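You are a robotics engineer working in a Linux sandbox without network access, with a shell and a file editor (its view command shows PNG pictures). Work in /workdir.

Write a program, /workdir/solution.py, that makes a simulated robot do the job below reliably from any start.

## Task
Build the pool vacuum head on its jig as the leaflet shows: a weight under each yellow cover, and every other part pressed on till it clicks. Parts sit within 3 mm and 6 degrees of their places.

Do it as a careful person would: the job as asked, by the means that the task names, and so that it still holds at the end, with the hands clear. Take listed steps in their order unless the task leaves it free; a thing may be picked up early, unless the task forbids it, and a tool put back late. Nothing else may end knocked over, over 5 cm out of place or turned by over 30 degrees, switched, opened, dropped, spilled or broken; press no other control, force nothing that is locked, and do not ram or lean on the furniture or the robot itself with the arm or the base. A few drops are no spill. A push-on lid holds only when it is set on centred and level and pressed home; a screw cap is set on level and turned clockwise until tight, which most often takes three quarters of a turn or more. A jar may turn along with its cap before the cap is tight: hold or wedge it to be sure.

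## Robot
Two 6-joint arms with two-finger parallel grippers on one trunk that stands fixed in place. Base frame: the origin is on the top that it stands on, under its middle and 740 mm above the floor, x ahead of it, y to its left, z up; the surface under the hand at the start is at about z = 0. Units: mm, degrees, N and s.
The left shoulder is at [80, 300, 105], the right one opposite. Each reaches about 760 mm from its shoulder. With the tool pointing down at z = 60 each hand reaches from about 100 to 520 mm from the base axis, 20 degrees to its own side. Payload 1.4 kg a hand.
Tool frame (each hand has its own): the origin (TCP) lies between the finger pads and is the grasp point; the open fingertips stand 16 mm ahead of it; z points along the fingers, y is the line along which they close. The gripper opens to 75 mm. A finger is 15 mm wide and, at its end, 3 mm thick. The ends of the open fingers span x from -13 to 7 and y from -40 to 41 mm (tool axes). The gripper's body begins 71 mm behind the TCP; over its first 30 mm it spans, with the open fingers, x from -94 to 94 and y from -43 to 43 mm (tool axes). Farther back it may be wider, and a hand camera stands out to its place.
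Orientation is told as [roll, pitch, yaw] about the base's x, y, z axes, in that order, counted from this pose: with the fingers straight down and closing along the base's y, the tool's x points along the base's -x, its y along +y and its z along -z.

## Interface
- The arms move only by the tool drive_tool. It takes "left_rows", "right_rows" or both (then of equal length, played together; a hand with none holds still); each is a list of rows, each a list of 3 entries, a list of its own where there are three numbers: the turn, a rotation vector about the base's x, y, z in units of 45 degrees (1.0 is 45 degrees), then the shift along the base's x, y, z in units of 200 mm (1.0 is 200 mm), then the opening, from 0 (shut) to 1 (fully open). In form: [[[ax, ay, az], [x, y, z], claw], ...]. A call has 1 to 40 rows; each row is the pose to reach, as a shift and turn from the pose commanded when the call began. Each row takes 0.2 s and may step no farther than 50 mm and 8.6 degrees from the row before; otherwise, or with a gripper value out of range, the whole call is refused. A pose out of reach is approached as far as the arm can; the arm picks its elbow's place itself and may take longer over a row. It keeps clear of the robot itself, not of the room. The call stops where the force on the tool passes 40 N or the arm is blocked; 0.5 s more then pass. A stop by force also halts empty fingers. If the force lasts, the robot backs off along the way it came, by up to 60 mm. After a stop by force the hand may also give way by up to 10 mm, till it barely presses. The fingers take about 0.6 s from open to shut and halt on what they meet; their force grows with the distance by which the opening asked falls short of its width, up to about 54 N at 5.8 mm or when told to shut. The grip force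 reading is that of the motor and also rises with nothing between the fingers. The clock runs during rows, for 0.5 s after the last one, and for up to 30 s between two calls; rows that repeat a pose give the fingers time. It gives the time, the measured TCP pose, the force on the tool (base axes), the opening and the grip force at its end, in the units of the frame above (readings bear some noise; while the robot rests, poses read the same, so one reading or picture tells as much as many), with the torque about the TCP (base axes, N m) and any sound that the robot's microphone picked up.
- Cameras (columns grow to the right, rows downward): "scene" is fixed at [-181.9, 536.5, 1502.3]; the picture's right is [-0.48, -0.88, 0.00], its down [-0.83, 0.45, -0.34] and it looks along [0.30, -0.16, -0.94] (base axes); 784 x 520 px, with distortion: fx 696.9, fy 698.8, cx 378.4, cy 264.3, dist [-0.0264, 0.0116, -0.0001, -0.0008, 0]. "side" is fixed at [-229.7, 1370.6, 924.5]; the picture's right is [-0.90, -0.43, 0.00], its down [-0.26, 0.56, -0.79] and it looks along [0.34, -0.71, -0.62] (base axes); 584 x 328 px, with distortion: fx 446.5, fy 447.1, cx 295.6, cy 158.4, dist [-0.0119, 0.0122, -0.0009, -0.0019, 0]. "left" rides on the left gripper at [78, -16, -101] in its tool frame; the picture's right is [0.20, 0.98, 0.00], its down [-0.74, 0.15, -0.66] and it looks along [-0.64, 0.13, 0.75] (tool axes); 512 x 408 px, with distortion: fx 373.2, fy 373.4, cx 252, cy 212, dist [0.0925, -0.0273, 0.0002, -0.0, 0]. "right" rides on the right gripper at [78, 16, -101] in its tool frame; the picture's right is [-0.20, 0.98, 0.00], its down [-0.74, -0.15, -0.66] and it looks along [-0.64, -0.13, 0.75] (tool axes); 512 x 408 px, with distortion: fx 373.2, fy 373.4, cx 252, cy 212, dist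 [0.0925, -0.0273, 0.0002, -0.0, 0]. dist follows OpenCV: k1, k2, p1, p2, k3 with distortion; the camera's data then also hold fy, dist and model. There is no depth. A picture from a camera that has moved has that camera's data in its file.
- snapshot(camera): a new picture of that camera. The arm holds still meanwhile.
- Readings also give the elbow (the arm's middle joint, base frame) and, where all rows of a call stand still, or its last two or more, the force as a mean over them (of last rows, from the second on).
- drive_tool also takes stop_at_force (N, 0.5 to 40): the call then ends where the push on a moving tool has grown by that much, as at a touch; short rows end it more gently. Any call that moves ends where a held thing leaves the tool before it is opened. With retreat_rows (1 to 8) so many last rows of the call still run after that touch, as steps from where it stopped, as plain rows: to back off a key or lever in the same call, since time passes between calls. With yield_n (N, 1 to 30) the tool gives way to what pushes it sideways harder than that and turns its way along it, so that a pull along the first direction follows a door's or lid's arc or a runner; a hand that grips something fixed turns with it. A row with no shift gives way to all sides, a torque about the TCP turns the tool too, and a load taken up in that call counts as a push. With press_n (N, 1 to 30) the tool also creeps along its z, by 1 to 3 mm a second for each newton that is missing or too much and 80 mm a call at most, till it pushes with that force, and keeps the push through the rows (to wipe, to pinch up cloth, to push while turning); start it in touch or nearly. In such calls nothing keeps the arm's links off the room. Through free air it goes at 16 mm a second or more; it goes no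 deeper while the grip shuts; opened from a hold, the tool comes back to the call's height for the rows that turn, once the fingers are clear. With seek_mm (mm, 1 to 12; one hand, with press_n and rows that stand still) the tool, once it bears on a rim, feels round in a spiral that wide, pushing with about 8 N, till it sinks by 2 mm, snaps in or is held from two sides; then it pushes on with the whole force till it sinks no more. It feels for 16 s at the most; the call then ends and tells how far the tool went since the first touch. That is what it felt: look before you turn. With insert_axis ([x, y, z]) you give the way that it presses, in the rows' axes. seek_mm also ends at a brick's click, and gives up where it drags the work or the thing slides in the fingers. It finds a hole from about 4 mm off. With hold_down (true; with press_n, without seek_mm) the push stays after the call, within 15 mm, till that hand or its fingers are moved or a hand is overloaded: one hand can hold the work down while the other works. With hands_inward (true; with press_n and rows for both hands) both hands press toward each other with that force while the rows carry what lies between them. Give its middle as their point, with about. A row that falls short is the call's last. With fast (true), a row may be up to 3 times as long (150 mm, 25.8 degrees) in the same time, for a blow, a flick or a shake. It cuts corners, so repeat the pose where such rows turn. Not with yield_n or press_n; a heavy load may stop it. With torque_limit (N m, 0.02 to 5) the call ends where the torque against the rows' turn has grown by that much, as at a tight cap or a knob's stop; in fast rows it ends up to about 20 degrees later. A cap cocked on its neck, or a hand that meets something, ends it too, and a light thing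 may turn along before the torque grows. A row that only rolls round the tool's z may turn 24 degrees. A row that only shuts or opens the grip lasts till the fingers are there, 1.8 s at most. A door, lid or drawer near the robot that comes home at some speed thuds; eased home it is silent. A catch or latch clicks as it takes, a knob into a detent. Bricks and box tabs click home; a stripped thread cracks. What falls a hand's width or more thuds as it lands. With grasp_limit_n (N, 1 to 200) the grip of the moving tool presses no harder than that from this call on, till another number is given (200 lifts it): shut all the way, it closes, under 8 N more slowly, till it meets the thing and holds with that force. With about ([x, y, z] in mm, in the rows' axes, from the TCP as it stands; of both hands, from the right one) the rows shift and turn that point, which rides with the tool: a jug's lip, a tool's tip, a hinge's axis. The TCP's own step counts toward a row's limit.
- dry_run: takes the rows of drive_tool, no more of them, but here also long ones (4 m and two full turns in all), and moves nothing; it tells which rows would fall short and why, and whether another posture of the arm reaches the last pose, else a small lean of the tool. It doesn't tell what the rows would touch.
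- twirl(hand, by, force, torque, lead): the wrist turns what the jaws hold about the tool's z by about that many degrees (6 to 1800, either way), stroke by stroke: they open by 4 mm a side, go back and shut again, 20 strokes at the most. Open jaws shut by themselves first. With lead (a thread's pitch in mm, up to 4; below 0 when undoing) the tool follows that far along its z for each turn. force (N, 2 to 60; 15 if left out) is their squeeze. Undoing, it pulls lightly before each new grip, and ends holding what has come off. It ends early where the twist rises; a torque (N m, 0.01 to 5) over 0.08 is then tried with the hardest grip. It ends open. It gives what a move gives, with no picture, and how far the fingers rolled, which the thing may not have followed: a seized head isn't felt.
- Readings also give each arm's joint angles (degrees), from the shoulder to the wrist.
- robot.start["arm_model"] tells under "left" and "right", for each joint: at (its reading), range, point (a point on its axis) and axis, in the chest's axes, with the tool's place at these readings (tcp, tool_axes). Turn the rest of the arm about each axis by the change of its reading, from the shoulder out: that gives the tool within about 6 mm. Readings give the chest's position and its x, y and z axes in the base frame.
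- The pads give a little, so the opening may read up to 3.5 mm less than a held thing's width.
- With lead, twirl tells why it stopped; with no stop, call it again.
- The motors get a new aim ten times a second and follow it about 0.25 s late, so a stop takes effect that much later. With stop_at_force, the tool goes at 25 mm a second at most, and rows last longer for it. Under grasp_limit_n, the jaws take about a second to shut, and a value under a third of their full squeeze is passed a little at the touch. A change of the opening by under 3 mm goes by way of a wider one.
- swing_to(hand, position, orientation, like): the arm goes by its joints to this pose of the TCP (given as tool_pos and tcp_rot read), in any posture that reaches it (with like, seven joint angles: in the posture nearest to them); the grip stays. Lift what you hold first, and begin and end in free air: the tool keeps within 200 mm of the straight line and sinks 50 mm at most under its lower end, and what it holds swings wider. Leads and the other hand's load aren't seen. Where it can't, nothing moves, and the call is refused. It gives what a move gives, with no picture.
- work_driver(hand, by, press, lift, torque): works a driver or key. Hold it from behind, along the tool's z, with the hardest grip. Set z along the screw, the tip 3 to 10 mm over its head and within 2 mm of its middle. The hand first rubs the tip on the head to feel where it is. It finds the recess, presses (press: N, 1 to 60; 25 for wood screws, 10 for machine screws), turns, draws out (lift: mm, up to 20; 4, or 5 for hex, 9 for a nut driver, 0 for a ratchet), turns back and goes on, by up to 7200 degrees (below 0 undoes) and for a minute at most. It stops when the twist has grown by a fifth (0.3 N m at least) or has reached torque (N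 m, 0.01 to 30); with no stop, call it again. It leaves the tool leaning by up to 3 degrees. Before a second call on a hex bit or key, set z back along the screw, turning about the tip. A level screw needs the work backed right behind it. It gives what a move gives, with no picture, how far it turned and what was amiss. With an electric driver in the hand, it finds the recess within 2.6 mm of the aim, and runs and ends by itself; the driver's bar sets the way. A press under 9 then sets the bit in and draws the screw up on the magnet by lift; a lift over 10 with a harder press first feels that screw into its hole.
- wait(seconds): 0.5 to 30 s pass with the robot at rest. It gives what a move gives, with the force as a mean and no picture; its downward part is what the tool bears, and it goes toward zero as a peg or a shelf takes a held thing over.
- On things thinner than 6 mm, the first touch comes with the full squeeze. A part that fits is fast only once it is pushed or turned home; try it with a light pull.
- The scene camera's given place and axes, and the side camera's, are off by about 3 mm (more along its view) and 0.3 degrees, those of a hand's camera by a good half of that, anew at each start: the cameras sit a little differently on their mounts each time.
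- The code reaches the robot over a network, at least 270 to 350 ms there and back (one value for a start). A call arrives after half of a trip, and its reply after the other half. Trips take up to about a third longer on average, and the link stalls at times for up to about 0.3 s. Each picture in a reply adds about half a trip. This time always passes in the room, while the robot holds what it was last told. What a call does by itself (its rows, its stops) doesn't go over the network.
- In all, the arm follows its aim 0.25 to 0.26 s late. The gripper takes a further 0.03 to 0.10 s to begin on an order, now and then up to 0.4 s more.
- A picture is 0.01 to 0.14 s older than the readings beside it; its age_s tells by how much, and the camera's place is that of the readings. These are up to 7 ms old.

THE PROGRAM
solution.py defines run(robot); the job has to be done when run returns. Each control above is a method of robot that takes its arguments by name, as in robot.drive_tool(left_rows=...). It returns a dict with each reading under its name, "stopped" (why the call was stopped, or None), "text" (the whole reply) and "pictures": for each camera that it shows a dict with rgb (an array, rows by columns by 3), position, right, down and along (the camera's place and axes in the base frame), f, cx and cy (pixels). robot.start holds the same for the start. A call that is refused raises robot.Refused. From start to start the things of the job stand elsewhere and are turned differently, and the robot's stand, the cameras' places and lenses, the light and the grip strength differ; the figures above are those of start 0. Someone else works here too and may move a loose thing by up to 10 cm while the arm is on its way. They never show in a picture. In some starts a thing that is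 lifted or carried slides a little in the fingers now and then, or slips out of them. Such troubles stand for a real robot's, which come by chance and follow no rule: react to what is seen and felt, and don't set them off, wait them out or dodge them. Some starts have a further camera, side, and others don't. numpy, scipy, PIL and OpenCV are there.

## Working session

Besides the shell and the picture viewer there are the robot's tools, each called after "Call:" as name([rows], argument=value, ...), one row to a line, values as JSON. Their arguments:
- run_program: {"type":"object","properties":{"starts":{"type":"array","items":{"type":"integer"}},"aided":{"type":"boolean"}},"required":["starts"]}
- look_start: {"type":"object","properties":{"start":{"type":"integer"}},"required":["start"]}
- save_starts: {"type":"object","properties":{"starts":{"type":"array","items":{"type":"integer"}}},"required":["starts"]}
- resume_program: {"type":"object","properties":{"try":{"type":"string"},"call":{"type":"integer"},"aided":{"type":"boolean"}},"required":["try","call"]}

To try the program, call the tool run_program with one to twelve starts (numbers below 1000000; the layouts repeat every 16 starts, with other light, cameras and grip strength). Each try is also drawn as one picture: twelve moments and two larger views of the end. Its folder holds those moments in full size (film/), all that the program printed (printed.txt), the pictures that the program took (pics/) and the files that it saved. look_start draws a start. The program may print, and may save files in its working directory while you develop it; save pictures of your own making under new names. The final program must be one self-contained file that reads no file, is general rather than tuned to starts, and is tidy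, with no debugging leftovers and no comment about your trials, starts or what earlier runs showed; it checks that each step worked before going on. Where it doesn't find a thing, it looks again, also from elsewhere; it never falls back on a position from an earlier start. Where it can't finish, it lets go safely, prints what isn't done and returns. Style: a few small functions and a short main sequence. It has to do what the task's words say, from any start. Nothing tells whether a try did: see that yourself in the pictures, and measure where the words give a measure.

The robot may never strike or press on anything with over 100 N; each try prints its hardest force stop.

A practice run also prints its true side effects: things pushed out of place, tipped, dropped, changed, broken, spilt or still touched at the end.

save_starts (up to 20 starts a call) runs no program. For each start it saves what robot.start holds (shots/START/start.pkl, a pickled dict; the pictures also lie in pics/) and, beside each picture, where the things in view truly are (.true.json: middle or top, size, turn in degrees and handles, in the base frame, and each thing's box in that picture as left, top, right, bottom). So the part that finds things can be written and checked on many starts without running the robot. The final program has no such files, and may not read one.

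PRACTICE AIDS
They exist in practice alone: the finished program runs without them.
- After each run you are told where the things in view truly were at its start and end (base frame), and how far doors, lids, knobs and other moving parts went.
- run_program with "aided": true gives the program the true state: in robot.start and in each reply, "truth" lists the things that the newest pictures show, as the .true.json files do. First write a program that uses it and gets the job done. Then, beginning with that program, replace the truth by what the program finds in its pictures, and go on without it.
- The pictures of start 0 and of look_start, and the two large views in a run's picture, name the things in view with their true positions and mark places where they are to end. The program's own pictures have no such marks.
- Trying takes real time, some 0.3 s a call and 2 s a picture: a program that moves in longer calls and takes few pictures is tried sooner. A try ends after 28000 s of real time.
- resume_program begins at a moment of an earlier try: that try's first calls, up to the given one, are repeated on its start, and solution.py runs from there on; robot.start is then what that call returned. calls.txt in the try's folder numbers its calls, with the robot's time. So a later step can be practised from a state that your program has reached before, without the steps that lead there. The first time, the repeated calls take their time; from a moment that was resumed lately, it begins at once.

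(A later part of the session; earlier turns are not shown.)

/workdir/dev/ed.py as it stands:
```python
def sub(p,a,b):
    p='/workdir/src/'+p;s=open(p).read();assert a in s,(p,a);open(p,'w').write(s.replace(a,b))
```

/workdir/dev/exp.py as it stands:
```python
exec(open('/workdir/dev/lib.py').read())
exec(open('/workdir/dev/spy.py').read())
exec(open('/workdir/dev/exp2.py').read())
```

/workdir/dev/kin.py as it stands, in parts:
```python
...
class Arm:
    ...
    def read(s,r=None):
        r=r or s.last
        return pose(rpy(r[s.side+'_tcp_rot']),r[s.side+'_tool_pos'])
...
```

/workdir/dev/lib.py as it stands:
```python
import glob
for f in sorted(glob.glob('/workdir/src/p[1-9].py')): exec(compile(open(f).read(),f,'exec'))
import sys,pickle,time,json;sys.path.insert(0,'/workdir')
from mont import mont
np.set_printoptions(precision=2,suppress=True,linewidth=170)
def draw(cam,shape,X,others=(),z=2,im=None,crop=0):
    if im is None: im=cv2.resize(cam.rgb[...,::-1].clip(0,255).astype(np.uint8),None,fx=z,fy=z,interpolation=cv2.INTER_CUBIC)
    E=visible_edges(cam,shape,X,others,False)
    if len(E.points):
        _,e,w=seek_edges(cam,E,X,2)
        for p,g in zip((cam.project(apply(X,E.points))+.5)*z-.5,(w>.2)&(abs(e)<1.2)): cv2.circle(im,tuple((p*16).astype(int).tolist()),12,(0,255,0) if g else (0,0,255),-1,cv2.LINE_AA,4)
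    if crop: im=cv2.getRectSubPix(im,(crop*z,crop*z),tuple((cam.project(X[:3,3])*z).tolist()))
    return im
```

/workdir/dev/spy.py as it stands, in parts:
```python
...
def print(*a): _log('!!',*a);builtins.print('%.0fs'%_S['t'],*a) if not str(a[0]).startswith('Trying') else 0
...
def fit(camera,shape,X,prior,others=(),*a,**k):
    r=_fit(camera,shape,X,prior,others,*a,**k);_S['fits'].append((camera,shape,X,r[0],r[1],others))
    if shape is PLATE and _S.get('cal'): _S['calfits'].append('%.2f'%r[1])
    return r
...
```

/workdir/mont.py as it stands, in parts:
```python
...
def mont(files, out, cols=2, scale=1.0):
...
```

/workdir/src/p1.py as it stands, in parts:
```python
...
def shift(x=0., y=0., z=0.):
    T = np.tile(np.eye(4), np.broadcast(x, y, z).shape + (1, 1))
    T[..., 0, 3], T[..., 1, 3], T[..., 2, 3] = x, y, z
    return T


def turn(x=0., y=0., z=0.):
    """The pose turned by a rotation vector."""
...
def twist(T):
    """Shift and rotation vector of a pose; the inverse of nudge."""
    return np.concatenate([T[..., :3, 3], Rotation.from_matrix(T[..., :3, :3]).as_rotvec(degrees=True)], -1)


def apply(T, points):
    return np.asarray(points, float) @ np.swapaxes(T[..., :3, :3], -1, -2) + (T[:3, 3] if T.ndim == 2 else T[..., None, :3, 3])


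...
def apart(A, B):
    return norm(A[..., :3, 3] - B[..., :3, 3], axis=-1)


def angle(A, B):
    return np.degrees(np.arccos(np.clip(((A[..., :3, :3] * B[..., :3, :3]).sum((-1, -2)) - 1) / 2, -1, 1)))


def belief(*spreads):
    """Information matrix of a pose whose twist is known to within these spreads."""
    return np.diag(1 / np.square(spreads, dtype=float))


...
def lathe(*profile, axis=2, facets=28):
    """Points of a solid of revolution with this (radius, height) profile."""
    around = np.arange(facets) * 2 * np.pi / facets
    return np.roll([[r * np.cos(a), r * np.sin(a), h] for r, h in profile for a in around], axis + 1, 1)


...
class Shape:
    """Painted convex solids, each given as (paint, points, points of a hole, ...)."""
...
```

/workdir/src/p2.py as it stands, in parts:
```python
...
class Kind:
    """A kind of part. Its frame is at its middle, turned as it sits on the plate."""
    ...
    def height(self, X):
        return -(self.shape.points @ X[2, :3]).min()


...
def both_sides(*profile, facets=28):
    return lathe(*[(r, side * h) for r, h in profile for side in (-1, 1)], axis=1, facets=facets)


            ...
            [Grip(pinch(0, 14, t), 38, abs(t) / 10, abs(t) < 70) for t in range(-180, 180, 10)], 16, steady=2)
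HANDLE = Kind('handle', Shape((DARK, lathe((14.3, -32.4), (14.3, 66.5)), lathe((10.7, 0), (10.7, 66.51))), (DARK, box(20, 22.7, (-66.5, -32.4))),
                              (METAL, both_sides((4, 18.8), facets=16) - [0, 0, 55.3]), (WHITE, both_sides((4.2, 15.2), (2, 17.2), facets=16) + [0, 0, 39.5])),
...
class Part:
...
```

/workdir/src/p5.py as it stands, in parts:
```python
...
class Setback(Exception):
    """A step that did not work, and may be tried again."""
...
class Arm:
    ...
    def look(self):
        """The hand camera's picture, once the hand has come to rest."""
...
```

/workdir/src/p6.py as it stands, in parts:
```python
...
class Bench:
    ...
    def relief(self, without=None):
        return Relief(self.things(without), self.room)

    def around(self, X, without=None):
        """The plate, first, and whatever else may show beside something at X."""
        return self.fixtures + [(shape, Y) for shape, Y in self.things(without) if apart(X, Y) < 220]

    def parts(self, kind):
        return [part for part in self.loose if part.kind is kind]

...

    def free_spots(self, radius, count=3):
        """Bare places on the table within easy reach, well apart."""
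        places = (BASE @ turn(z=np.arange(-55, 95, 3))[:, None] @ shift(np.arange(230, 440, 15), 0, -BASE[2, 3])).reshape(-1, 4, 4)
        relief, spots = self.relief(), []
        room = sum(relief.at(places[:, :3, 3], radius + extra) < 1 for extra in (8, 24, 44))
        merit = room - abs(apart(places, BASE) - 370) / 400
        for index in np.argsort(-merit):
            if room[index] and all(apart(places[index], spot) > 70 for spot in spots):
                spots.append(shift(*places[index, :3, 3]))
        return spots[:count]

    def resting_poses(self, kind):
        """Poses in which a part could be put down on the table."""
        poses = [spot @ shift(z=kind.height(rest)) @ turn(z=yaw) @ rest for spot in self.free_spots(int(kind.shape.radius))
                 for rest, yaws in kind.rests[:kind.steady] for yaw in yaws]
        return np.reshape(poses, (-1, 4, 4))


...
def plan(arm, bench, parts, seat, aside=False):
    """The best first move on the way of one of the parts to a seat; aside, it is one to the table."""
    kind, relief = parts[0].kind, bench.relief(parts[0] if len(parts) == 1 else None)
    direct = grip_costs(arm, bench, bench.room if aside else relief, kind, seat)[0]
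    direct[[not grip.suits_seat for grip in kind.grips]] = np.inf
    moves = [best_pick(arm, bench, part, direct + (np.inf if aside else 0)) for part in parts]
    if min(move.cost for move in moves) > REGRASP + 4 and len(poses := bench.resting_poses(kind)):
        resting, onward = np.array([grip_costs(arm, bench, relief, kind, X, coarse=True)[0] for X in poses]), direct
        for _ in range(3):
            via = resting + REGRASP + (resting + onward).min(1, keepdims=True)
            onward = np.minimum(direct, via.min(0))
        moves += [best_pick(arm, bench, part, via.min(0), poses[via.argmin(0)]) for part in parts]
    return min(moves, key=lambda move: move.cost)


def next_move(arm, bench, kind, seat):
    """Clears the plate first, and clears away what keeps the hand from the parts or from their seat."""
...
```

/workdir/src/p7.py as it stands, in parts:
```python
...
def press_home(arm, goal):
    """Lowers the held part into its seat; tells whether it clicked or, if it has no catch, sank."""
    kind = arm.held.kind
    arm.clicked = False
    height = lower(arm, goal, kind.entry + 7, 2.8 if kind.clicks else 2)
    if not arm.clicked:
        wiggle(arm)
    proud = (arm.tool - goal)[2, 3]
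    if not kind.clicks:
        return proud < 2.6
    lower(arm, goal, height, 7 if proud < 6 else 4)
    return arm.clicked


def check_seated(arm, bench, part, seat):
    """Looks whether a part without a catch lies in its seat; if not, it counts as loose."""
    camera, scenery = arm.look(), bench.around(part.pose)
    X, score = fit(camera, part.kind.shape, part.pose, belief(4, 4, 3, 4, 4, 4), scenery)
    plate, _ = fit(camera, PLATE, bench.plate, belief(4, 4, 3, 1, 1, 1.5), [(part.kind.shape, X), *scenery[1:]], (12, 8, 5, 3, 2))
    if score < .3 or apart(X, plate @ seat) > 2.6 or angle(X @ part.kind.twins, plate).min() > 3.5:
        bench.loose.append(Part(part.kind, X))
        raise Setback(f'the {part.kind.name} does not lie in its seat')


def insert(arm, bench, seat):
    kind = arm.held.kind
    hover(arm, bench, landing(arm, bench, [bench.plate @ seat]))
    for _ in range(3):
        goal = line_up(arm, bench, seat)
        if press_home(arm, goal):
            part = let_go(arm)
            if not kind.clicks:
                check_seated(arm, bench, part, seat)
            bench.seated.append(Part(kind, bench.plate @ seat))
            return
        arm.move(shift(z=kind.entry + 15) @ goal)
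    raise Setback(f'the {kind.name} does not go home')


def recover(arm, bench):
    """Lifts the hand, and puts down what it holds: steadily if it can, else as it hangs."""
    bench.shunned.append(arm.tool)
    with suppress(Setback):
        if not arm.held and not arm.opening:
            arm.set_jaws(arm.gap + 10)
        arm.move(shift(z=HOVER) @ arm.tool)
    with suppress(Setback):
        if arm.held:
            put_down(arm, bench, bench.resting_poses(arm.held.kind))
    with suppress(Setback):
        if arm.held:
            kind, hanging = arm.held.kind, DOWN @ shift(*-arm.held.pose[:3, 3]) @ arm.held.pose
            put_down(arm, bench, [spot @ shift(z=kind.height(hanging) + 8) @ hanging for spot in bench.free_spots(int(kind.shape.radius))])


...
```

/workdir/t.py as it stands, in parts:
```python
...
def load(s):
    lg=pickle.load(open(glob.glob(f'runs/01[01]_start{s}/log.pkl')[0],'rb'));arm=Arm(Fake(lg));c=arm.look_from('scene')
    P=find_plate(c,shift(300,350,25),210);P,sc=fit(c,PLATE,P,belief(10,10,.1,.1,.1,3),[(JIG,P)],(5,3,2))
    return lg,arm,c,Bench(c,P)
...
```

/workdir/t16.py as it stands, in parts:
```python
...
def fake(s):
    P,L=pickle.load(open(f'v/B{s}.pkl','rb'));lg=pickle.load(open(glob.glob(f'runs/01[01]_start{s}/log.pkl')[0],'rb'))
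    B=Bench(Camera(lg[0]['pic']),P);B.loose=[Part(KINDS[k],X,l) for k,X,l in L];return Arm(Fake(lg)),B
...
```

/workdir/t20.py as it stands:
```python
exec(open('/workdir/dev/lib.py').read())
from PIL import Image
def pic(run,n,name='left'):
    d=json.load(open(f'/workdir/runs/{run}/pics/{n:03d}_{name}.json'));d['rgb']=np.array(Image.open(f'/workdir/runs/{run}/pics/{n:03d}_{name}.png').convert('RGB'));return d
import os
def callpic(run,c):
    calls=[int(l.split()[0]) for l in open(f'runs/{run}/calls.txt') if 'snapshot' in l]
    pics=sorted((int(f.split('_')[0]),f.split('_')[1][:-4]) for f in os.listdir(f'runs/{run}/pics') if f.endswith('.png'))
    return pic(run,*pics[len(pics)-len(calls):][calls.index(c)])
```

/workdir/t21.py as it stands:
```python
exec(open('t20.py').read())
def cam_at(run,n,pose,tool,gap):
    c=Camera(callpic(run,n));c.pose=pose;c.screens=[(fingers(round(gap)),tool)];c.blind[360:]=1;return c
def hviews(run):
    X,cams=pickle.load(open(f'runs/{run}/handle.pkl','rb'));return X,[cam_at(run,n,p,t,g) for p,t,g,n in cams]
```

View /workdir/v/a.png

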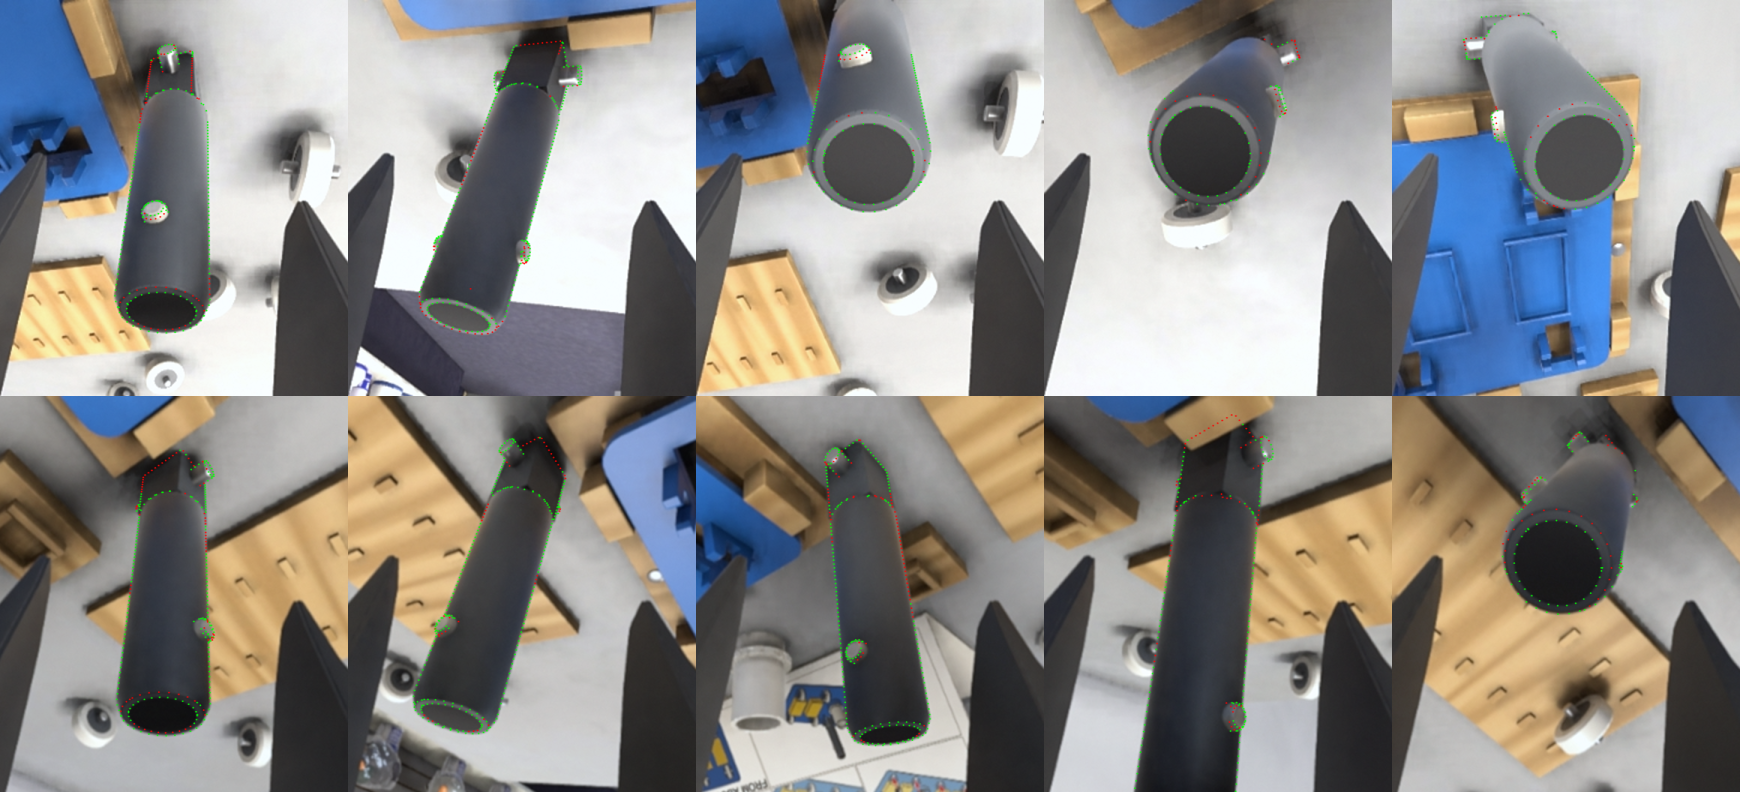

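```bash
cd /workdir; python - <<'E'
exec(open('/workdir/dev/ed.py').read())
s=open('src/p2.py').read()
a=s.index("HANDLE = Kind(");b=s.index("              [(*YOKE")
s=s[:a]+"""HANDLE = Kind('handle', Shape((DARK, lathe((13.7, -34.2), (14.7, -32.6), (14.7, 62.3), (13, 66.3))), (BLACK, lathe((10.6, 60), (10.6, 66.5))),
                              (DARK, box(19.7, 22.9, (-67.6, -32.5))), (METAL, both_sides((4, 19.8), facets=16) - [0, 0, 55.3]),
                              (WHITE, both_sides((4, 17.2), facets=16) + [0, 0, 39.3])),
"""+s[b:]
open('src/p2.py','w').write(s)
E
cat >> t21.py <<'E'
def shape_of(n):
    v=globals().get(n);return v.shape if isinstance(v,Kind) else v
def logged(run,n):
    pose,tool,gap,keep=pickle.load(open(f'runs/{run}/f{n:04d}.pkl','rb'))
    return cam_at(run,n,pose,tool,gap),tool,[(shape_of(a),X0,X,[(shape_of(s),Y) for s,Y in o if s]) for a,X0,X,o in keep]
E
python - <<'E'
exec(open('t21.py').read())
ims=[]
for run,ns in (('014_start39',(95,99,107,110)),('014_start40',(97,100,107,110)),('014_start35',(23,86,91,118))):
    for n in ns:
        c,tool,K=logged(run,n);sh,X0,X,o=K[0]
        Y,sc=fit(c,sh,X,belief(5,5,4,3,3,10),o,(8,5,3,2));print(run,n,'%.2f'%sc,Y[:3,3],twist(inv(X)@Y),'lug',apply(Y,[0,0,-55])-apply(X,[0,0,-55]),Y[2,:3])
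        im=draw(c,sh,Y,o,z=1)
        if len(K)>1: draw(c,PLATE,K[1][2],K[1][3],z=1,im=im)
        ims.append(im[:360,40:480])
mont(ims,'v/a.png',4,1)
E
```

```text
014_start39 95 0.83 [147.86 487.9   67.78] [ 0.15  0.87  0.29 -0.33 -0.4   0.54] lug [0.55 0.54 0.3 ] [0.01 0.   1.  ]
014_start39 99 0.75 [148.79 487.4   68.24] [ 0.04  0.95 -0.18 -0.61 -0.51  0.81] lug [ 0.54  0.35 -0.17] [0.01 0.   1.  ]
014_start39 107 0.58 [328.21 349.23 138.63] [-0.34  0.5   0.5  -0.48  0.45  1.71] lug [ 0.77 -0.02  0.51] [-0.01 -0.    1.  ]
014_start39 110 0.58 [329.11 349.49 121.81] [-0.7   0.58  0.41 -0.5   0.72  2.36] lug [ 1.39 -0.08  0.43] [-0.02 -0.01  1.  ]
014_start40 97 0.76 [341.23 566.16  67.78] [ 0.06  0.8   1.05 -0.   -0.03 -0.37] lug [-0.81  0.06  1.04] [ 0.01 -0.01  1.  ]
014_start40 100 0.74 [340.83 566.61  67.65] [ 0.16  0.71  1.42  0.04  0.04 -0.6 ] lug [-0.76  0.09  1.41] [ 0.   -0.01  1.  ]
014_start40 107 0.77 [312.83 347.07 140.14] [ 0.23  0.88  1.4   0.17  0.08 -0.64] lug [-0.15 -1.02  1.42] [0.   0.02 1.  ]
014_start40 110 0.75 [315.15 345.17 123.63] [ 0.2   0.75  1.36  0.01  0.1  -0.5 ] lug [-0.1  -0.75  1.37] [0.   0.01 1.  ]
014_start35 23 0.62 [504.46 693.97  15.85] [ 0.97  0.29  0.46 -0.13  0.18 -2.28] lug [ 0.46  0.12 -0.8 ] [-1.   -0.06 -0.01]
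014_start35 86 0.55 [501.56 695.3   16.22] [ 0.8   0.17  1.14 -0.2   0.69 -0.77] lug [ 1.13 -0.08 -0.18] [-1.    0.02 -0.06]
014_start35 91 0.44 [503.31 692.72  16.65] [-0.95  0.05  3.17  0.73 -1.43 -0.21] lug [ 3.2   0.58 -0.61] [-1.   -0.   -0.03]
014_start35 118 0.66 [ 40.79 649.57  15.38] [ 1.48 -0.34  0.72  0.25  0.61  1.08] lug [-0.68  0.36 -0.86] [-0.99 -0.13  0.  ]
```

View /workdir/v/a.png

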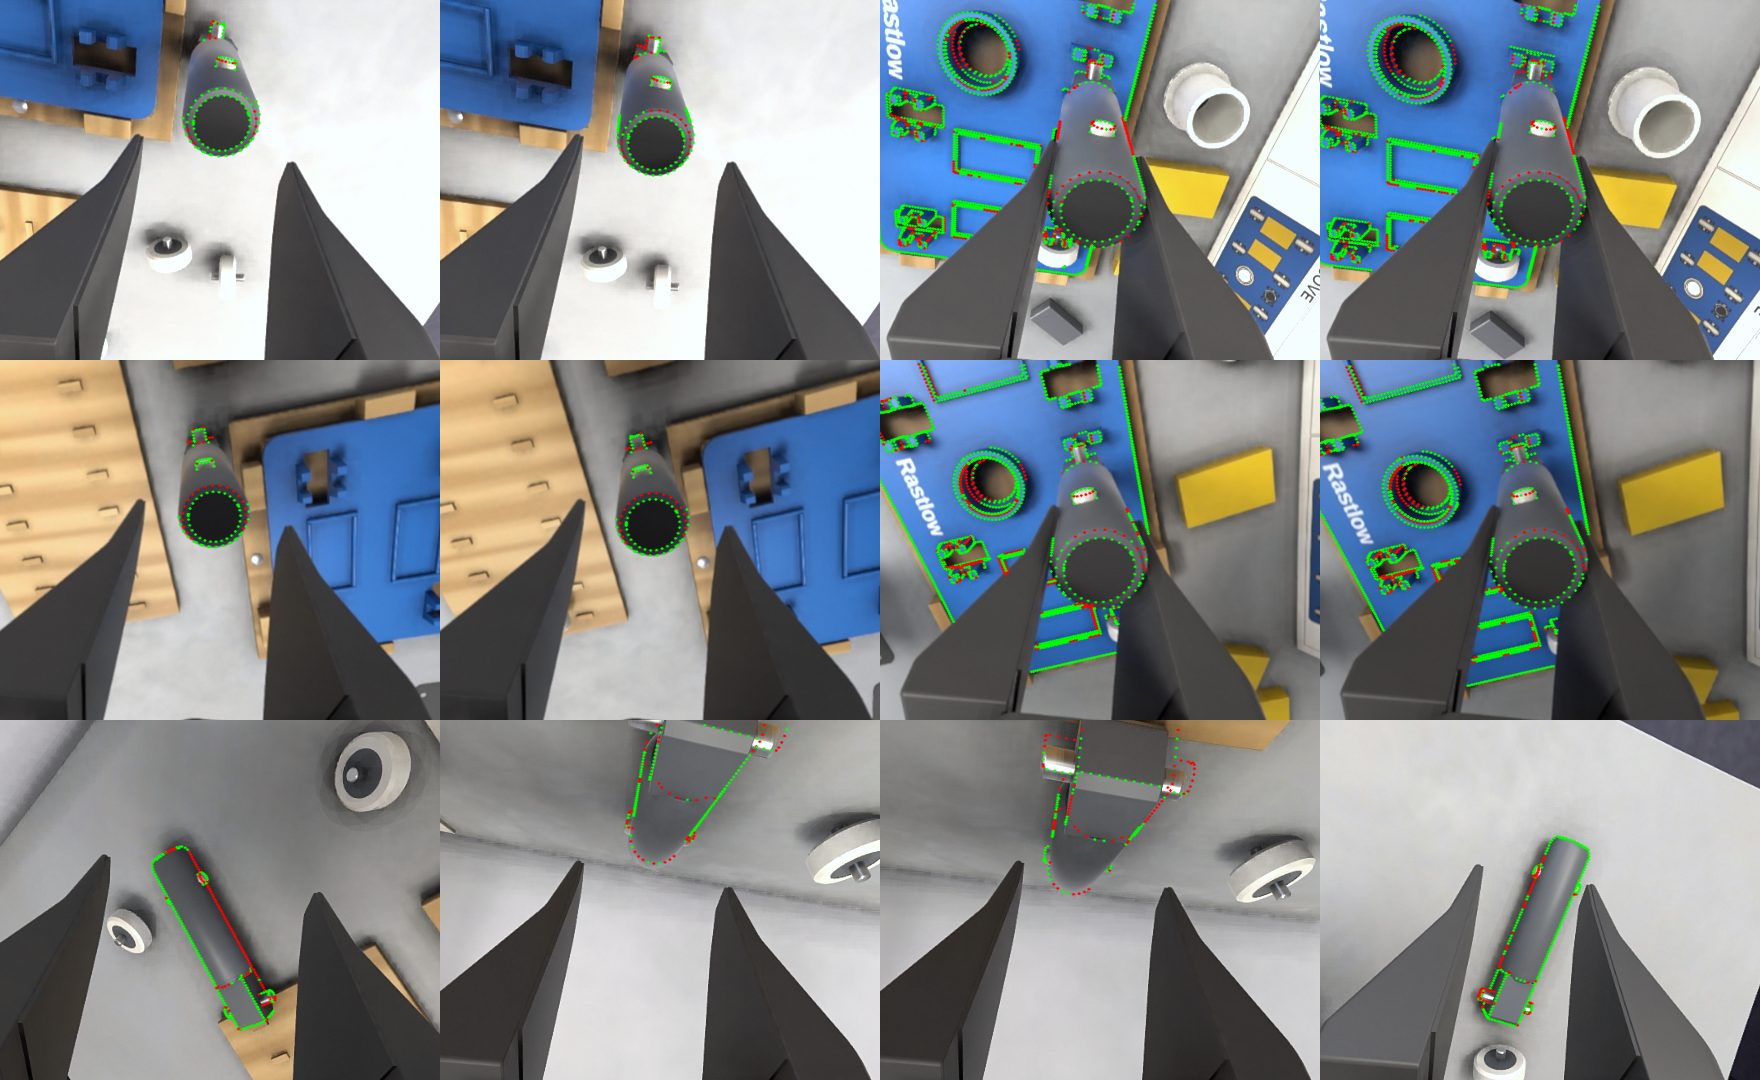

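```bash
cd /workdir; cat t15.py t16.py
```

```text
from t import *
for s in map(int,sys.argv[1:]):
    lg,arm,c,B=load(s);t=time.time();B.take_stock(c);print(s,'%.1fs'%(time.time()-t),[B.missing(k) for k in KINDS]);report(B.loose,lg[0]['truth'])
    pickle.dump((B.plate,[(KINDS.index(p.kind),p.pose,p.likeness) for p in B.loose]),open(f'v/B{s}.pkl','wb'))
from t import *
def fake(s):
    P,L=pickle.load(open(f'v/B{s}.pkl','rb'));lg=pickle.load(open(glob.glob(f'runs/01[01]_start{s}/log.pkl')[0],'rb'))
    B=Bench(Camera(lg[0]['pic']),P);B.loose=[Part(KINDS[k],X,l) for k,X,l in L];return Arm(Fake(lg)),B
if __name__=='__main__':
  for s in map(int,sys.argv[1:]):
    arm,B=fake(s);out=[];t=time.time()
    for k in KINDS:
        out.append(k.name[:3])
        for seat in k.seats:
            S=B.plate@shift(*seat);o=''
            for n in range(5):
                try: m=next_move(arm,B,k,S)
                except Setback as e: o+='FAIL'+str([p.pose[:2,3].round().tolist() for p in B.loose if p.kind is k]);break
                o+=('' if m.part.kind is k else m.part.kind.name[:3])+'%.0f'%m.cost
                if m.stop is None: B.loose.remove(m.part);B.seated.append(Part(k,S));break
                m.part.pose=m.stop;o+='(%d,%d)>'%(m.skew,m.grip.width)
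            out.append(o)
    print(s-16,'%.0fs'%(time.time()-t),' '.join(out),flush=True)
```

```bash
cd /workdir; cat > t23.py <<'E'
from t16 import *
def late(s,kind):
    arm,B=fake(s)
    for k in KINDS[:KINDS.index(kind)]:
        B.loose=[p for p in B.loose if p.kind is not k];B.seated+=[Part(k,B.plate@shift(*t)) for t in k.seats]
    return arm,B
def chain(arm,B,k,S,rng):
    o=''
    for n in range(6):
        try: m=next_move(arm,B,k,S)
        except Setback as e: return o+'FAIL'
        o+='%.0f'%m.cost
        if m.stop is None: return o
        X=m.stop;d=rng.normal(size=3)*[3,3,6];m.part.pose=shift(*X[:3,3]+[*d[:2],0])@turn(z=d[2])@shift(*-X[:3,3])@X
        o+='(r%d,%s)>'%(apart(X,BASE),'UL'[int(abs(X[2,2])<.9)])
    return o+'LOOP'
if __name__=='__main__':
  rng=np.random.default_rng(0);k=KINDS[int(sys.argv[1])];t=time.time()
  for i in range(int(sys.argv[2])):
    arm,B=late(16+i%16,k);B.loose=[p for p in B.loose if p.kind is not k]
    while True:
        r,a=rng.uniform(200,620),rng.uniform(-55,95);rest=k.rests[int(sys.argv[3])][0]
        X=shift(60+r*np.cos(np.radians(a)),300+r*np.sin(np.radians(a)),k.height(rest))@turn(z=(yaw:=rng.uniform(0,360)))@rest
        if B.relief().at(apply(X,k.shape.points),12).max()<1: break
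    B.loose.append(Part(k,X));print('r%d a%d y%d'%(r,a,(yaw-a)%360),chain(arm,B,k,B.plate@shift(*k.seats[-1]),rng),flush=True)
  print(time.time()-t)
E
python t23.py 4 24 1
```

```text
r592 a67 y293 67(r390,L)>37(r351,U)>13
r404 a78 y257 38(r381,U)>14
r300 a76 y304 45(r381,U)>13
r369 a-25 y57 58(r396,U)>16
r283 a86 y45 48(r381,U)>13
r384 a88 y91 40(r396,U)>16
r591 a-37 y300 67(r376,L)>34(r351,U)>10
r262 a90 y229 43(r351,U)>13
r536 a83 y12 64(r361,L)>41(r381,U)>32(r277,U)>13
r370 a81 y294 45(r381,U)>33(r351,U)>13
r596 a-35 y347 67(r361,L)>41(r351,U)>13
r569 a66 y173 41(r351,U)>13
r366 a81 y120 37(r351,U)>14
r419 a-41 y35 60(r303,L)>37(r351,U)>13
r504 a-41 y184 40(r351,U)>16
r521 a82 y323 64(r361,L)>41(r351,U)>13
r276 a89 y198 41(r351,U)>31(r351,U)>13
r617 a62 y112 44(r351,U)>12
r512 a72 y337 63(r361,L)>41(r351,U)>14
r439 a-40 y181 41(r351,U)>13
r576 a32 y341 64(r361,L)>40(r351,U)>15
r447 a-35 y297 49(r351,U)>13
r338 a86 y345 56(r361,L)>35(r351,U)>10
r456 a-43 y132 42(r351,U)>14
259.5807635784149
```

```bash
cd /workdir; ls -ld --time-style=full-iso runs/01[2-4]* runs/014*/pics runs/014*/film; ls -l --time-style=full-iso runs/014_start39/f0037* runs/014_start39/out.txt
python - <<'E'
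exec(open('/workdir/dev/ed.py').read())
sub('p6.py','''    def free_spots(self, radius, count=3):
        """Bare places on the table within easy reach, well apart."""''','''    def free_spots(self, kind, without=None, count=3):
        """Bare places on the table that have room for a part, within easy reach and well apart."""''')
sub('p6.py',"relief, spots = self.relief(), []","relief, spots = self.relief(without), []")
sub('p6.py',"relief.at(places[:, :3, 3], radius + extra)","relief.at(places[:, :3, 3], int(kind.shape.radius) + extra)")
sub('p6.py',"def resting_poses(self, kind):","def resting_poses(self, kind, without=None):")
sub('p6.py',"self.free_spots(int(kind.shape.radius))","self.free_spots(kind, without)")
sub('p7.py',"bench.free_spots(int(kind.shape.radius))","bench.free_spots(kind)")
sub('p6.py',"""    kind, relief = parts[0].kind, bench.relief(parts[0] if len(parts) == 1 else None)
""","""    kind, only = parts[0].kind, parts[0] if len(parts) == 1 else None
    relief = bench.relief(only)
""")
sub('p6.py',"bench.resting_poses(kind)):","bench.resting_poses(kind, None if aside else only)):")
sub('p7.py',"""            if not kind.clicks:
                check_seated(arm, bench, part, seat)
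""","""            check_seated(arm, bench, part, seat)
""")
s=open('src/p7.py').read()
a=s.index('def check_seated');b=s.index('def insert')
s=s[:a]+'''def check_seated(arm, bench, part, seat):
    """A part with a catch must not have popped out, and one without must be seen in its seat; else it counts as loose."""
    seated = arm.clicked
    if not part.kind.clicks:
        camera, scenery = arm.look(), bench.around(part.pose)
        part.pose, score = fit(camera, part.kind.shape, part.pose, belief(4, 4, 3, 4, 4, 4), scenery)
        plate, _ = fit(camera, PLATE, bench.plate, belief(4, 4, 3, 1, 1, 1.5), [(part.kind.shape, part.pose), *scenery[1:]], (12, 8, 5, 3, 2))
        seated = score > .3 and apart(part.pose, plate @ seat) < 2.6 and angle(part.pose @ part.kind.twins, plate).min() < 3.5
    if not seated:
        bench.loose.append(part)
        raise Setback(f'the {part.kind.name} does not sit in its seat')


'''+s[b:]
open('src/p7.py','w').write(s)
E
sed -i '$d' dev/exp.py; cat dev/exp.py; python -c "
import sys;sys.path.insert(0,'dev');import exp"
```

```text
drwxr-xr-x 4 agent agent 4096 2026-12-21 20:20:46.475001131 +0000 runs/012_start28
drwxr-xr-x 4 agent agent 4096 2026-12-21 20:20:59.303001006 +0000 runs/012_start31
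drwxr-xr-x 4 agent agent 4096 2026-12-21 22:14:06.538793575 +0000 runs/013_start32
drwxr-xr-x 4 agent agent 4096 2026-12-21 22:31:39.146783343 +0000 runs/014_start35
drwxr-xr-x 2 agent agent 4096 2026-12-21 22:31:39.050783343 +0000 runs/014_start35/film
drwxr-xr-x 2 agent agent 4096 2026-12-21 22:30:18.084751086 +0000 runs/014_start35/pics
drwxr-xr-x 4 agent agent 4096 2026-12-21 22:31:20.490783524 +0000 runs/014_start39
drwxr-xr-x 2 agent agent 4096 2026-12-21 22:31:20.370783525 +0000 runs/014_start39/film
drwxr-xr-x 2 agent agent 4096 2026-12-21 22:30:13.406990953 +0000 runs/014_start39/pics
drwxr-xr-x 4 agent agent 4096 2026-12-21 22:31:36.338783370 +0000 runs/014_start40
drwxr-xr-x 2 agent agent 4096 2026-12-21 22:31:36.250783371 +0000 runs/014_start40/film
drwxr-xr-x 2 agent agent 4096 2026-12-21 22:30:31.095979765 +0000 runs/014_start40/pics
-rw-r--r-- 1 agent agent  1805 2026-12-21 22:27:23.858042581 +0000 runs/014_start39/f0037.pkl
-rw-r--r-- 1 agent agent 40924 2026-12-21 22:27:23.854805408 +0000 runs/014_start39/f0037_m_whe.jpg
-rw-r--r-- 1 agent agent  8864 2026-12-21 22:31:04.946783675 +0000 runs/014_start39/out.txt
exec(open('/workdir/dev/lib.py').read())
exec(open('/workdir/dev/spy.py').read())
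```

```bash
cd /workdir; (nohup sh -c 'for i in $(seq 1 120); do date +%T; free -m | sed -n 2p; ps -eo rss,cmd --sort=-rss | head -8 | cut -c1-40 | tr "\n" " "; echo; sleep 60; done' > v/mem.txt 2>&1 &)
```

```text
(no output)
```

Call:
run_program(starts=[33,34,36,37,38,41])

```text
start 33: the program ran to its end; ended at 409 s after 216 calls; force stops 0; side effects: none; picture: runs/015_start33/film.png
truly, at the start (base frame, mm): steel weight middle [345.0, 104.0, 7.0], turned -78.0 degrees; steel weight middle [444.0, 87.0, 7.0], turned 134.0 degrees; steel weight middle [593.0, -37.0, 7.0], turned -98.0 degrees; steel weight middle [207.0, 47.0, 7.0], turned 53.0 degrees; vacuum wheel middle [625.0, 711.0, 18.0], turned 72.0 degrees; vacuum wheel middle [360.0, 683.0, 27.0], turned 105.0 degrees; vacuum wheel middle [490.0, 818.0, 18.0], turned -71.0 degrees; vacuum wheel middle [372.0, 584.0, 18.0], turned 158.0 degrees; vacuum wheel middle [213.0, 610.0, 18.0], turned -125.0 degrees; vacuum wheel middle [641.0, 647.0, 18.0], turned -1.0 degrees; vacuum wheel middle [391.0, 826.0, 18.0], turned 148.0 degrees; vacuum wheel middle [478.0, 477.0, 18.0], turned -104.0 degrees; weight cover middle [364.0, -46.0, 9.0], turned -28.0 degrees; weight cover middle [470.0, 190.0, 9.0], turned -93.0 degrees; weight cover middle [469.0, 317.0, 9.0], turned 167.0 degrees; weight cover middle [451.0, -43.0, 9.0], turned -91.0 degrees
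truly, at the end (base frame, mm): steel weight middle [314.0, 276.0, 32.0], turned -90.0 degrees; steel weight middle [314.0, 424.0, 32.0], turned -90.0 degrees; steel weight middle [309.0, 486.0, 34.0], turned -92.0 degrees; steel weight middle [314.0, 214.0, 32.0], turned 90.0 degrees; vacuum wheel middle [625.0, 711.0, 18.0], turned 72.0 degrees; vacuum wheel middle [360.0, 683.0, 27.0], turned 105.0 degrees; vacuum wheel middle [490.0, 818.0, 18.0], turned -71.0 degrees; vacuum wheel middle [372.0, 584.0, 18.0], turned 158.0 degrees; vacuum wheel middle [213.0, 610.0, 18.0], turned -125.0 degrees; vacuum wheel middle [641.0, 647.0, 18.0], turned -1.0 degrees; vacuum wheel middle [391.0, 826.0, 18.0], turned 148.0 degrees; vacuum wheel middle [478.0, 477.0, 18.0], turned -104.0 degrees; weight cover middle [364.0, -46.0, 9.0], turned -28.0 degrees; weight cover middle [470.0, 190.0, 9.0], turned -93.0 degrees; weight cover middle [469.0, 317.0, 9.0], turned 167.0 degrees; weight cover middle [451.0, -43.0, 9.0], turned -91.0 degrees
409s Not fitted: 1 x weight, 4 x cover, 8 x wheel, 1 x hose cuff, 1 x handle

start 34: the program ran to its end; ended at 1852 s after 929 calls; force stops 19, the hardest at 40 N; side effects: none; picture: runs/015_start34/film.png
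truly, at the start (base frame, mm): steel weight middle [186.0, 28.0, 7.0], turned 81.0 degrees; steel weight middle [259.0, -53.0, 7.0], turned 127.0 degrees; steel weight middle [600.0, 17.0, 7.0], turned -68.0 degrees; steel weight middle [262.0, 73.0, 7.0], turned -89.0 degrees; vacuum wheel middle [486.0, 805.0, 18.0], turned -174.0 degrees; vacuum wheel middle [310.0, 560.0, 18.0], turned -89.0 degrees; vacuum wheel middle [504.0, 672.0, 18.0], turned -160.0 degrees; vacuum wheel middle [111.0, 506.0, 18.0], turned 0.0 degrees; vacuum wheel middle [383.0, 805.0, 18.0], turned -133.0 degrees; vacuum wheel middle [405.0, 346.0, 18.0], turned -66.0 degrees; vacuum wheel middle [161.0, 641.0, 18.0], turned -59.0 degrees; vacuum wheel middle [165.0, 745.0, 18.0], turned -164.0 degrees; weight cover middle [411.0, 235.0, 9.0], turned -97.0 degrees; weight cover middle [378.0, -76.0, 9.0], turned -43.0 degrees; weight cover middle [361.0, 97.0, 9.0], turned -106.0 degrees; weight cover middle [403.0, 18.0, 9.0], turned -83.0 degrees
truly, at the end (base frame, mm): steel weight middle [265.0, 277.0, 32.0], turned 90.0 degrees; steel weight middle [265.0, 425.0, 32.0], turned -90.0 degrees; steel weight middle [266.0, 487.0, 32.0], turned -90.0 degrees; vacuum wheel middle [208.0, 301.0, 34.0], turned 90.0 degrees; vacuum wheel middle [324.0, 401.0, 34.0], turned -90.0 degrees; vacuum wheel middle [208.0, 401.0, 34.0], turned -90.0 degrees; vacuum wheel middle [324.0, 206.0, 34.0], turned -89.0 degrees; vacuum wheel middle [208.0, 496.0, 34.0], turned -90.0 degrees; vacuum wheel middle [324.0, 301.0, 34.0], turned -89.0 degrees; vacuum wheel middle [324.0, 496.0, 34.0], turned -90.0 degrees; vacuum wheel middle [208.0, 206.0, 34.0], turned 91.0 degrees; weight cover middle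 [266.0, 277.0, 34.0], turned -90.0 degrees; weight cover middle [266.0, 487.0, 34.0], turned -90.0 degrees; weight cover middle [266.0, 215.0, 34.0], turned -90.0 degrees; weight cover middle [266.0, 425.0, 34.0], turned -90.0 degrees; hose cuff middle [252.0, 351.0, 60.0], turned -179.0 degrees
1852s The vacuum head is built.

start 36: the program ran to its end; ended at 1075 s after 652 calls; force stops 0; side effects: none; picture: runs/015_start36/film.png
truly, at the start (base frame, mm): steel weight middle [99.0, -56.0, 7.0], turned -39.0 degrees; steel weight middle [121.0, 158.0, 7.0], turned 0.0 degrees; steel weight middle [286.0, 47.0, 7.0], turned 62.0 degrees; steel weight middle [37.0, 138.0, 7.0], turned -126.0 degrees; vacuum wheel middle [369.0, 572.0, 18.0], turned 33.0 degrees; vacuum wheel middle [366.0, 810.0, 18.0], turned -16.0 degrees; vacuum wheel middle [504.0, 572.0, 18.0], turned -86.0 degrees; vacuum wheel middle [61.0, 523.0, 18.0], turned -89.0 degrees; vacuum wheel middle [502.0, 736.0, 18.0], turned -28.0 degrees; vacuum wheel middle [309.0, 617.0, 27.0], turned -91.0 degrees; vacuum wheel middle [257.0, 697.0, 27.0], turned -16.0 degrees; vacuum wheel middle [514.0, 657.0, 18.0], turned 95.0 degrees; weight cover middle [426.0, 316.0, 9.0], turned -60.0 degrees; weight cover middle [417.0, 145.0, 9.0], turned -107.0 degrees; weight cover middle [556.0, 30.0, 9.0], turned 42.0 degrees; weight cover middle [398.0, -115.0, 9.0], turned 27.0 degrees
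truly, at the end (base frame, mm): steel weight middle [264.0, 487.0, 32.0], turned 90.0 degrees; steel weight middle [264.0, 277.0, 32.0], turned -90.0 degrees; vacuum wheel middle [323.0, 496.0, 34.0], turned 90.0 degrees; vacuum wheel middle [207.0, 300.0, 34.0], turned -90.0 degrees; vacuum wheel middle [207.0, 205.0, 34.0], turned -90.0 degrees; vacuum wheel middle [323.0, 206.0, 34.0], turned -89.0 degrees; vacuum wheel middle [207.0, 495.0, 34.0], turned -90.0 degrees; vacuum wheel middle [323.0, 401.0, 34.0], turned -89.0 degrees; vacuum wheel middle [323.0, 301.0, 34.0], turned -90.0 degrees; vacuum wheel middle [207.0, 400.0, 34.0], turned 90.0 degrees; weight cover middle [265.0, 276.0, 34.0], turned -90.0 degrees; weight cover middle [265.0, 214.0, 34.0], turned -90.0 degrees; weight cover middle [265.0, 486.0, 34.0], turned 90.0 degrees; weight cover middle [265.0, 424.0, 34.0], turned 90.0 degrees; hose cuff middle [251.0, 350.0, 60.0], turned -70.0 degrees; pole handle middle [321.0, 351.0, 92.0], turned 90.0 degrees
1074s The vacuum head is built.

start 37: the program ran to its end; ended at 717 s after 298 calls; force stops 0; side effects: none; picture: runs/015_start37/film.png
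truly, at the start (base frame, mm): steel weight middle [166.0, 191.0, 7.0], turned 172.0 degrees; steel weight middle [119.0, 2.0, 7.0], turned 174.0 degrees; steel weight middle [614.0, 46.0, 7.0], turned -151.0 degrees; steel weight middle [490.0, 15.0, 7.0], turned -73.0 degrees; vacuum wheel middle [310.0, 569.0, 18.0], turned -165.0 degrees; vacuum wheel middle [486.0, 826.0, 18.0], turned -47.0 degrees; vacuum wheel middle [368.0, 802.0, 18.0], turned -58.0 degrees; vacuum wheel middle [111.0, 625.0, 18.0], turned -17.0 degrees; vacuum wheel middle [206.0, 605.0, 18.0], turned 63.0 degrees; vacuum wheel middle [205.0, 781.0, 18.0], turned -101.0 degrees; vacuum wheel middle [554.0, 627.0, 18.0], turned 104.0 degrees; vacuum wheel middle [394.0, 572.0, 18.0], turned -140.0 degrees; weight cover middle [478.0, 285.0, 9.0], turned -97.0 degrees; weight cover middle [368.0, 71.0, 9.0], turned -145.0 degrees; weight cover middle [267.0, 73.0, 9.0], turned -66.0 degrees; weight cover middle [533.0, -67.0, 9.0], turned -8.0 degrees
truly, at the end (base frame, mm): steel weight middle [315.0, 214.0, 32.0], turned -90.0 degrees; steel weight middle [315.0, 276.0, 32.0], turned -91.0 degrees; steel weight middle [630.0, 32.0, 7.0], turned -152.0 degrees; steel weight middle [316.0, 425.0, 32.0], turned -90.0 degrees; vacuum wheel middle [310.0, 569.0, 18.0], turned -165.0 degrees; vacuum wheel middle [486.0, 826.0, 18.0], turned -47.0 degrees; vacuum wheel middle [368.0, 802.0, 18.0], turned -58.0 degrees; vacuum wheel middle [111.0, 625.0, 18.0], turned -17.0 degrees; vacuum wheel middle [206.0, 605.0, 18.0], turned 63.0 degrees; vacuum wheel middle [205.0, 781.0, 18.0], turned -101.0 degrees; vacuum wheel middle [554.0, 627.0, 18.0], turned 104.0 degrees; vacuum wheel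 middle [394.0, 572.0, 18.0], turned -140.0 degrees; weight cover middle [478.0, 285.0, 9.0], turned -97.0 degrees; weight cover middle [368.0, 71.0, 9.0], turned -145.0 degrees; weight cover middle [267.0, 73.0, 9.0], turned -66.0 degrees; weight cover middle [533.0, -67.0, 9.0], turned -8.0 degrees
716s Not fitted: 1 x weight, 4 x cover, 8 x wheel, 1 x hose cuff, 1 x handle

start 38: the program ran to its end; ended at 1324 s after 710 calls; force stops 0; side effects: none; picture: runs/015_start38/film.png
truly, at the start (base frame, mm): steel weight middle [150.0, 94.0, 7.0], turned 144.0 degrees; steel weight middle [276.0, 62.0, 7.0], turned -69.0 degrees; steel weight middle [557.0, -9.0, 7.0], turned 38.0 degrees; steel weight middle [401.0, 138.0, 7.0], turned -29.0 degrees; vacuum wheel middle [168.0, 569.0, 18.0], turned -34.0 degrees; vacuum wheel middle [602.0, 750.0, 18.0], turned 148.0 degrees; vacuum wheel middle [345.0, 776.0, 28.0], turned -40.0 degrees; vacuum wheel middle [123.0, 664.0, 18.0], turned -88.0 degrees; vacuum wheel middle [210.0, 663.0, 18.0], turned 87.0 degrees; vacuum wheel middle [414.0, 612.0, 18.0], turned -94.0 degrees; vacuum wheel middle [582.0, 664.0, 18.0], turned -48.0 degrees; vacuum wheel middle [227.0, 855.0, 18.0], turned -169.0 degrees; weight cover middle [466.0, 348.0, 9.0], turned -69.0 degrees; weight cover middle [461.0, 241.0, 9.0], turned 21.0 degrees; weight cover middle [480.0, 60.0, 9.0], turned 175.0 degrees; weight cover middle [566.0, 106.0, 9.0], turned 106.0 degrees
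truly, at the end (base frame, mm): steel weight middle [316.0, 474.0, 32.0], turned -90.0 degrees; steel weight middle [316.0, 264.0, 32.0], turned -90.0 degrees; steel weight middle [316.0, 536.0, 32.0], turned 90.0 degrees; steel weight middle [315.0, 326.0, 32.0], turned -90.0 degrees; vacuum wheel middle [374.0, 255.0, 34.0], turned -89.0 degrees; vacuum wheel middle [602.0, 750.0, 18.0], turned 148.0 degrees; vacuum wheel middle [258.0, 255.0, 34.0], turned -90.0 degrees; vacuum wheel middle [374.0, 350.0, 34.0], turned -90.0 degrees; vacuum wheel middle [373.0, 450.0, 34.0], turned -90.0 degrees; vacuum wheel middle [373.0, 545.0, 34.0], turned -89.0 degrees; vacuum wheel middle [257.0, 450.0, 34.0], turned -89.0 degrees; vacuum wheel middle [258.0, 350.0, 34.0], turned 90.0 degrees; weight cover middle [316.0, 264.0, 34.0], turned -89.0 degrees; weight cover middle [316.0, 326.0, 34.0], turned 90.0 degrees; weight cover middle [315.0, 474.0, 34.0], turned 90.0 degrees; weight cover middle [315.0, 536.0, 34.0], turned 90.0 degrees
1323s Not fitted: 1 x wheel, 1 x hose cuff, 1 x handle

start 41: the program ran to its end; ended at 610 s after 231 calls; force stops 0; side effects: none; picture: runs/015_start41/film.png
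truly, at the start (base frame, mm): steel weight middle [360.0, 2.0, 7.0], turned -20.0 degrees; steel weight middle [124.0, 92.0, 7.0], turned -29.0 degrees; steel weight middle [356.0, 103.0, 7.0], turned 164.0 degrees; steel weight middle [187.0, 1.0, 7.0], turned 143.0 degrees; vacuum wheel middle [178.0, 687.0, 18.0], turned 51.0 degrees; vacuum wheel middle [509.0, 777.0, 18.0], turned 108.0 degrees; vacuum wheel middle [343.0, 666.0, 27.0], turned -40.0 degrees; vacuum wheel middle [182.0, 612.0, 18.0], turned -70.0 degrees; vacuum wheel middle [288.0, 841.0, 18.0], turned 37.0 degrees; vacuum wheel middle [502.0, 630.0, 18.0], turned 12.0 degrees; vacuum wheel middle [273.0, 766.0, 18.0], turned -123.0 degrees; vacuum wheel middle [322.0, 587.0, 14.0], turned -63.0 degrees; weight cover middle [426.0, 241.0, 9.0], turned 31.0 degrees; weight cover middle [224.0, 85.0, 9.0], turned 89.0 degrees; weight cover middle [431.0, 124.0, 9.0], turned -87.0 degrees; weight cover middle [581.0, 31.0, 9.0], turned -158.0 degrees
truly, at the end (base frame, mm): steel weight middle [360.0, 2.0, 7.0], turned -20.0 degrees; steel weight middle [266.0, 425.0, 32.0], turned 90.0 degrees; steel weight middle [265.0, 276.0, 32.0], turned -90.0 degrees; steel weight middle [264.0, 215.0, 32.0], turned -90.0 degrees; vacuum wheel middle [178.0, 687.0, 18.0], turned 51.0 degrees; vacuum wheel middle [509.0, 777.0, 18.0], turned 108.0 degrees; vacuum wheel middle [343.0, 666.0, 27.0], turned -40.0 degrees; vacuum wheel middle [182.0, 612.0, 18.0], turned -70.0 degrees; vacuum wheel middle [288.0, 841.0, 18.0], turned 37.0 degrees; vacuum wheel middle [502.0, 630.0, 18.0], turned 12.0 degrees; vacuum wheel middle [273.0, 766.0, 18.0], turned -123.0 degrees; vacuum wheel middle [322.0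, 587.0, 14.0], turned -63.0 degrees; weight cover middle [426.0, 241.0, 9.0], turned 31.0 degrees; weight cover middle [224.0, 85.0, 9.0], turned 89.0 degrees; weight cover middle [431.0, 124.0, 9.0], turned -87.0 degrees; weight cover middle [581.0, 31.0, 9.0], turned -158.0 degrees
610s Not fitted: 1 x weight, 4 x cover, 8 x wheel, 1 x hose cuff, 1 x handle
```

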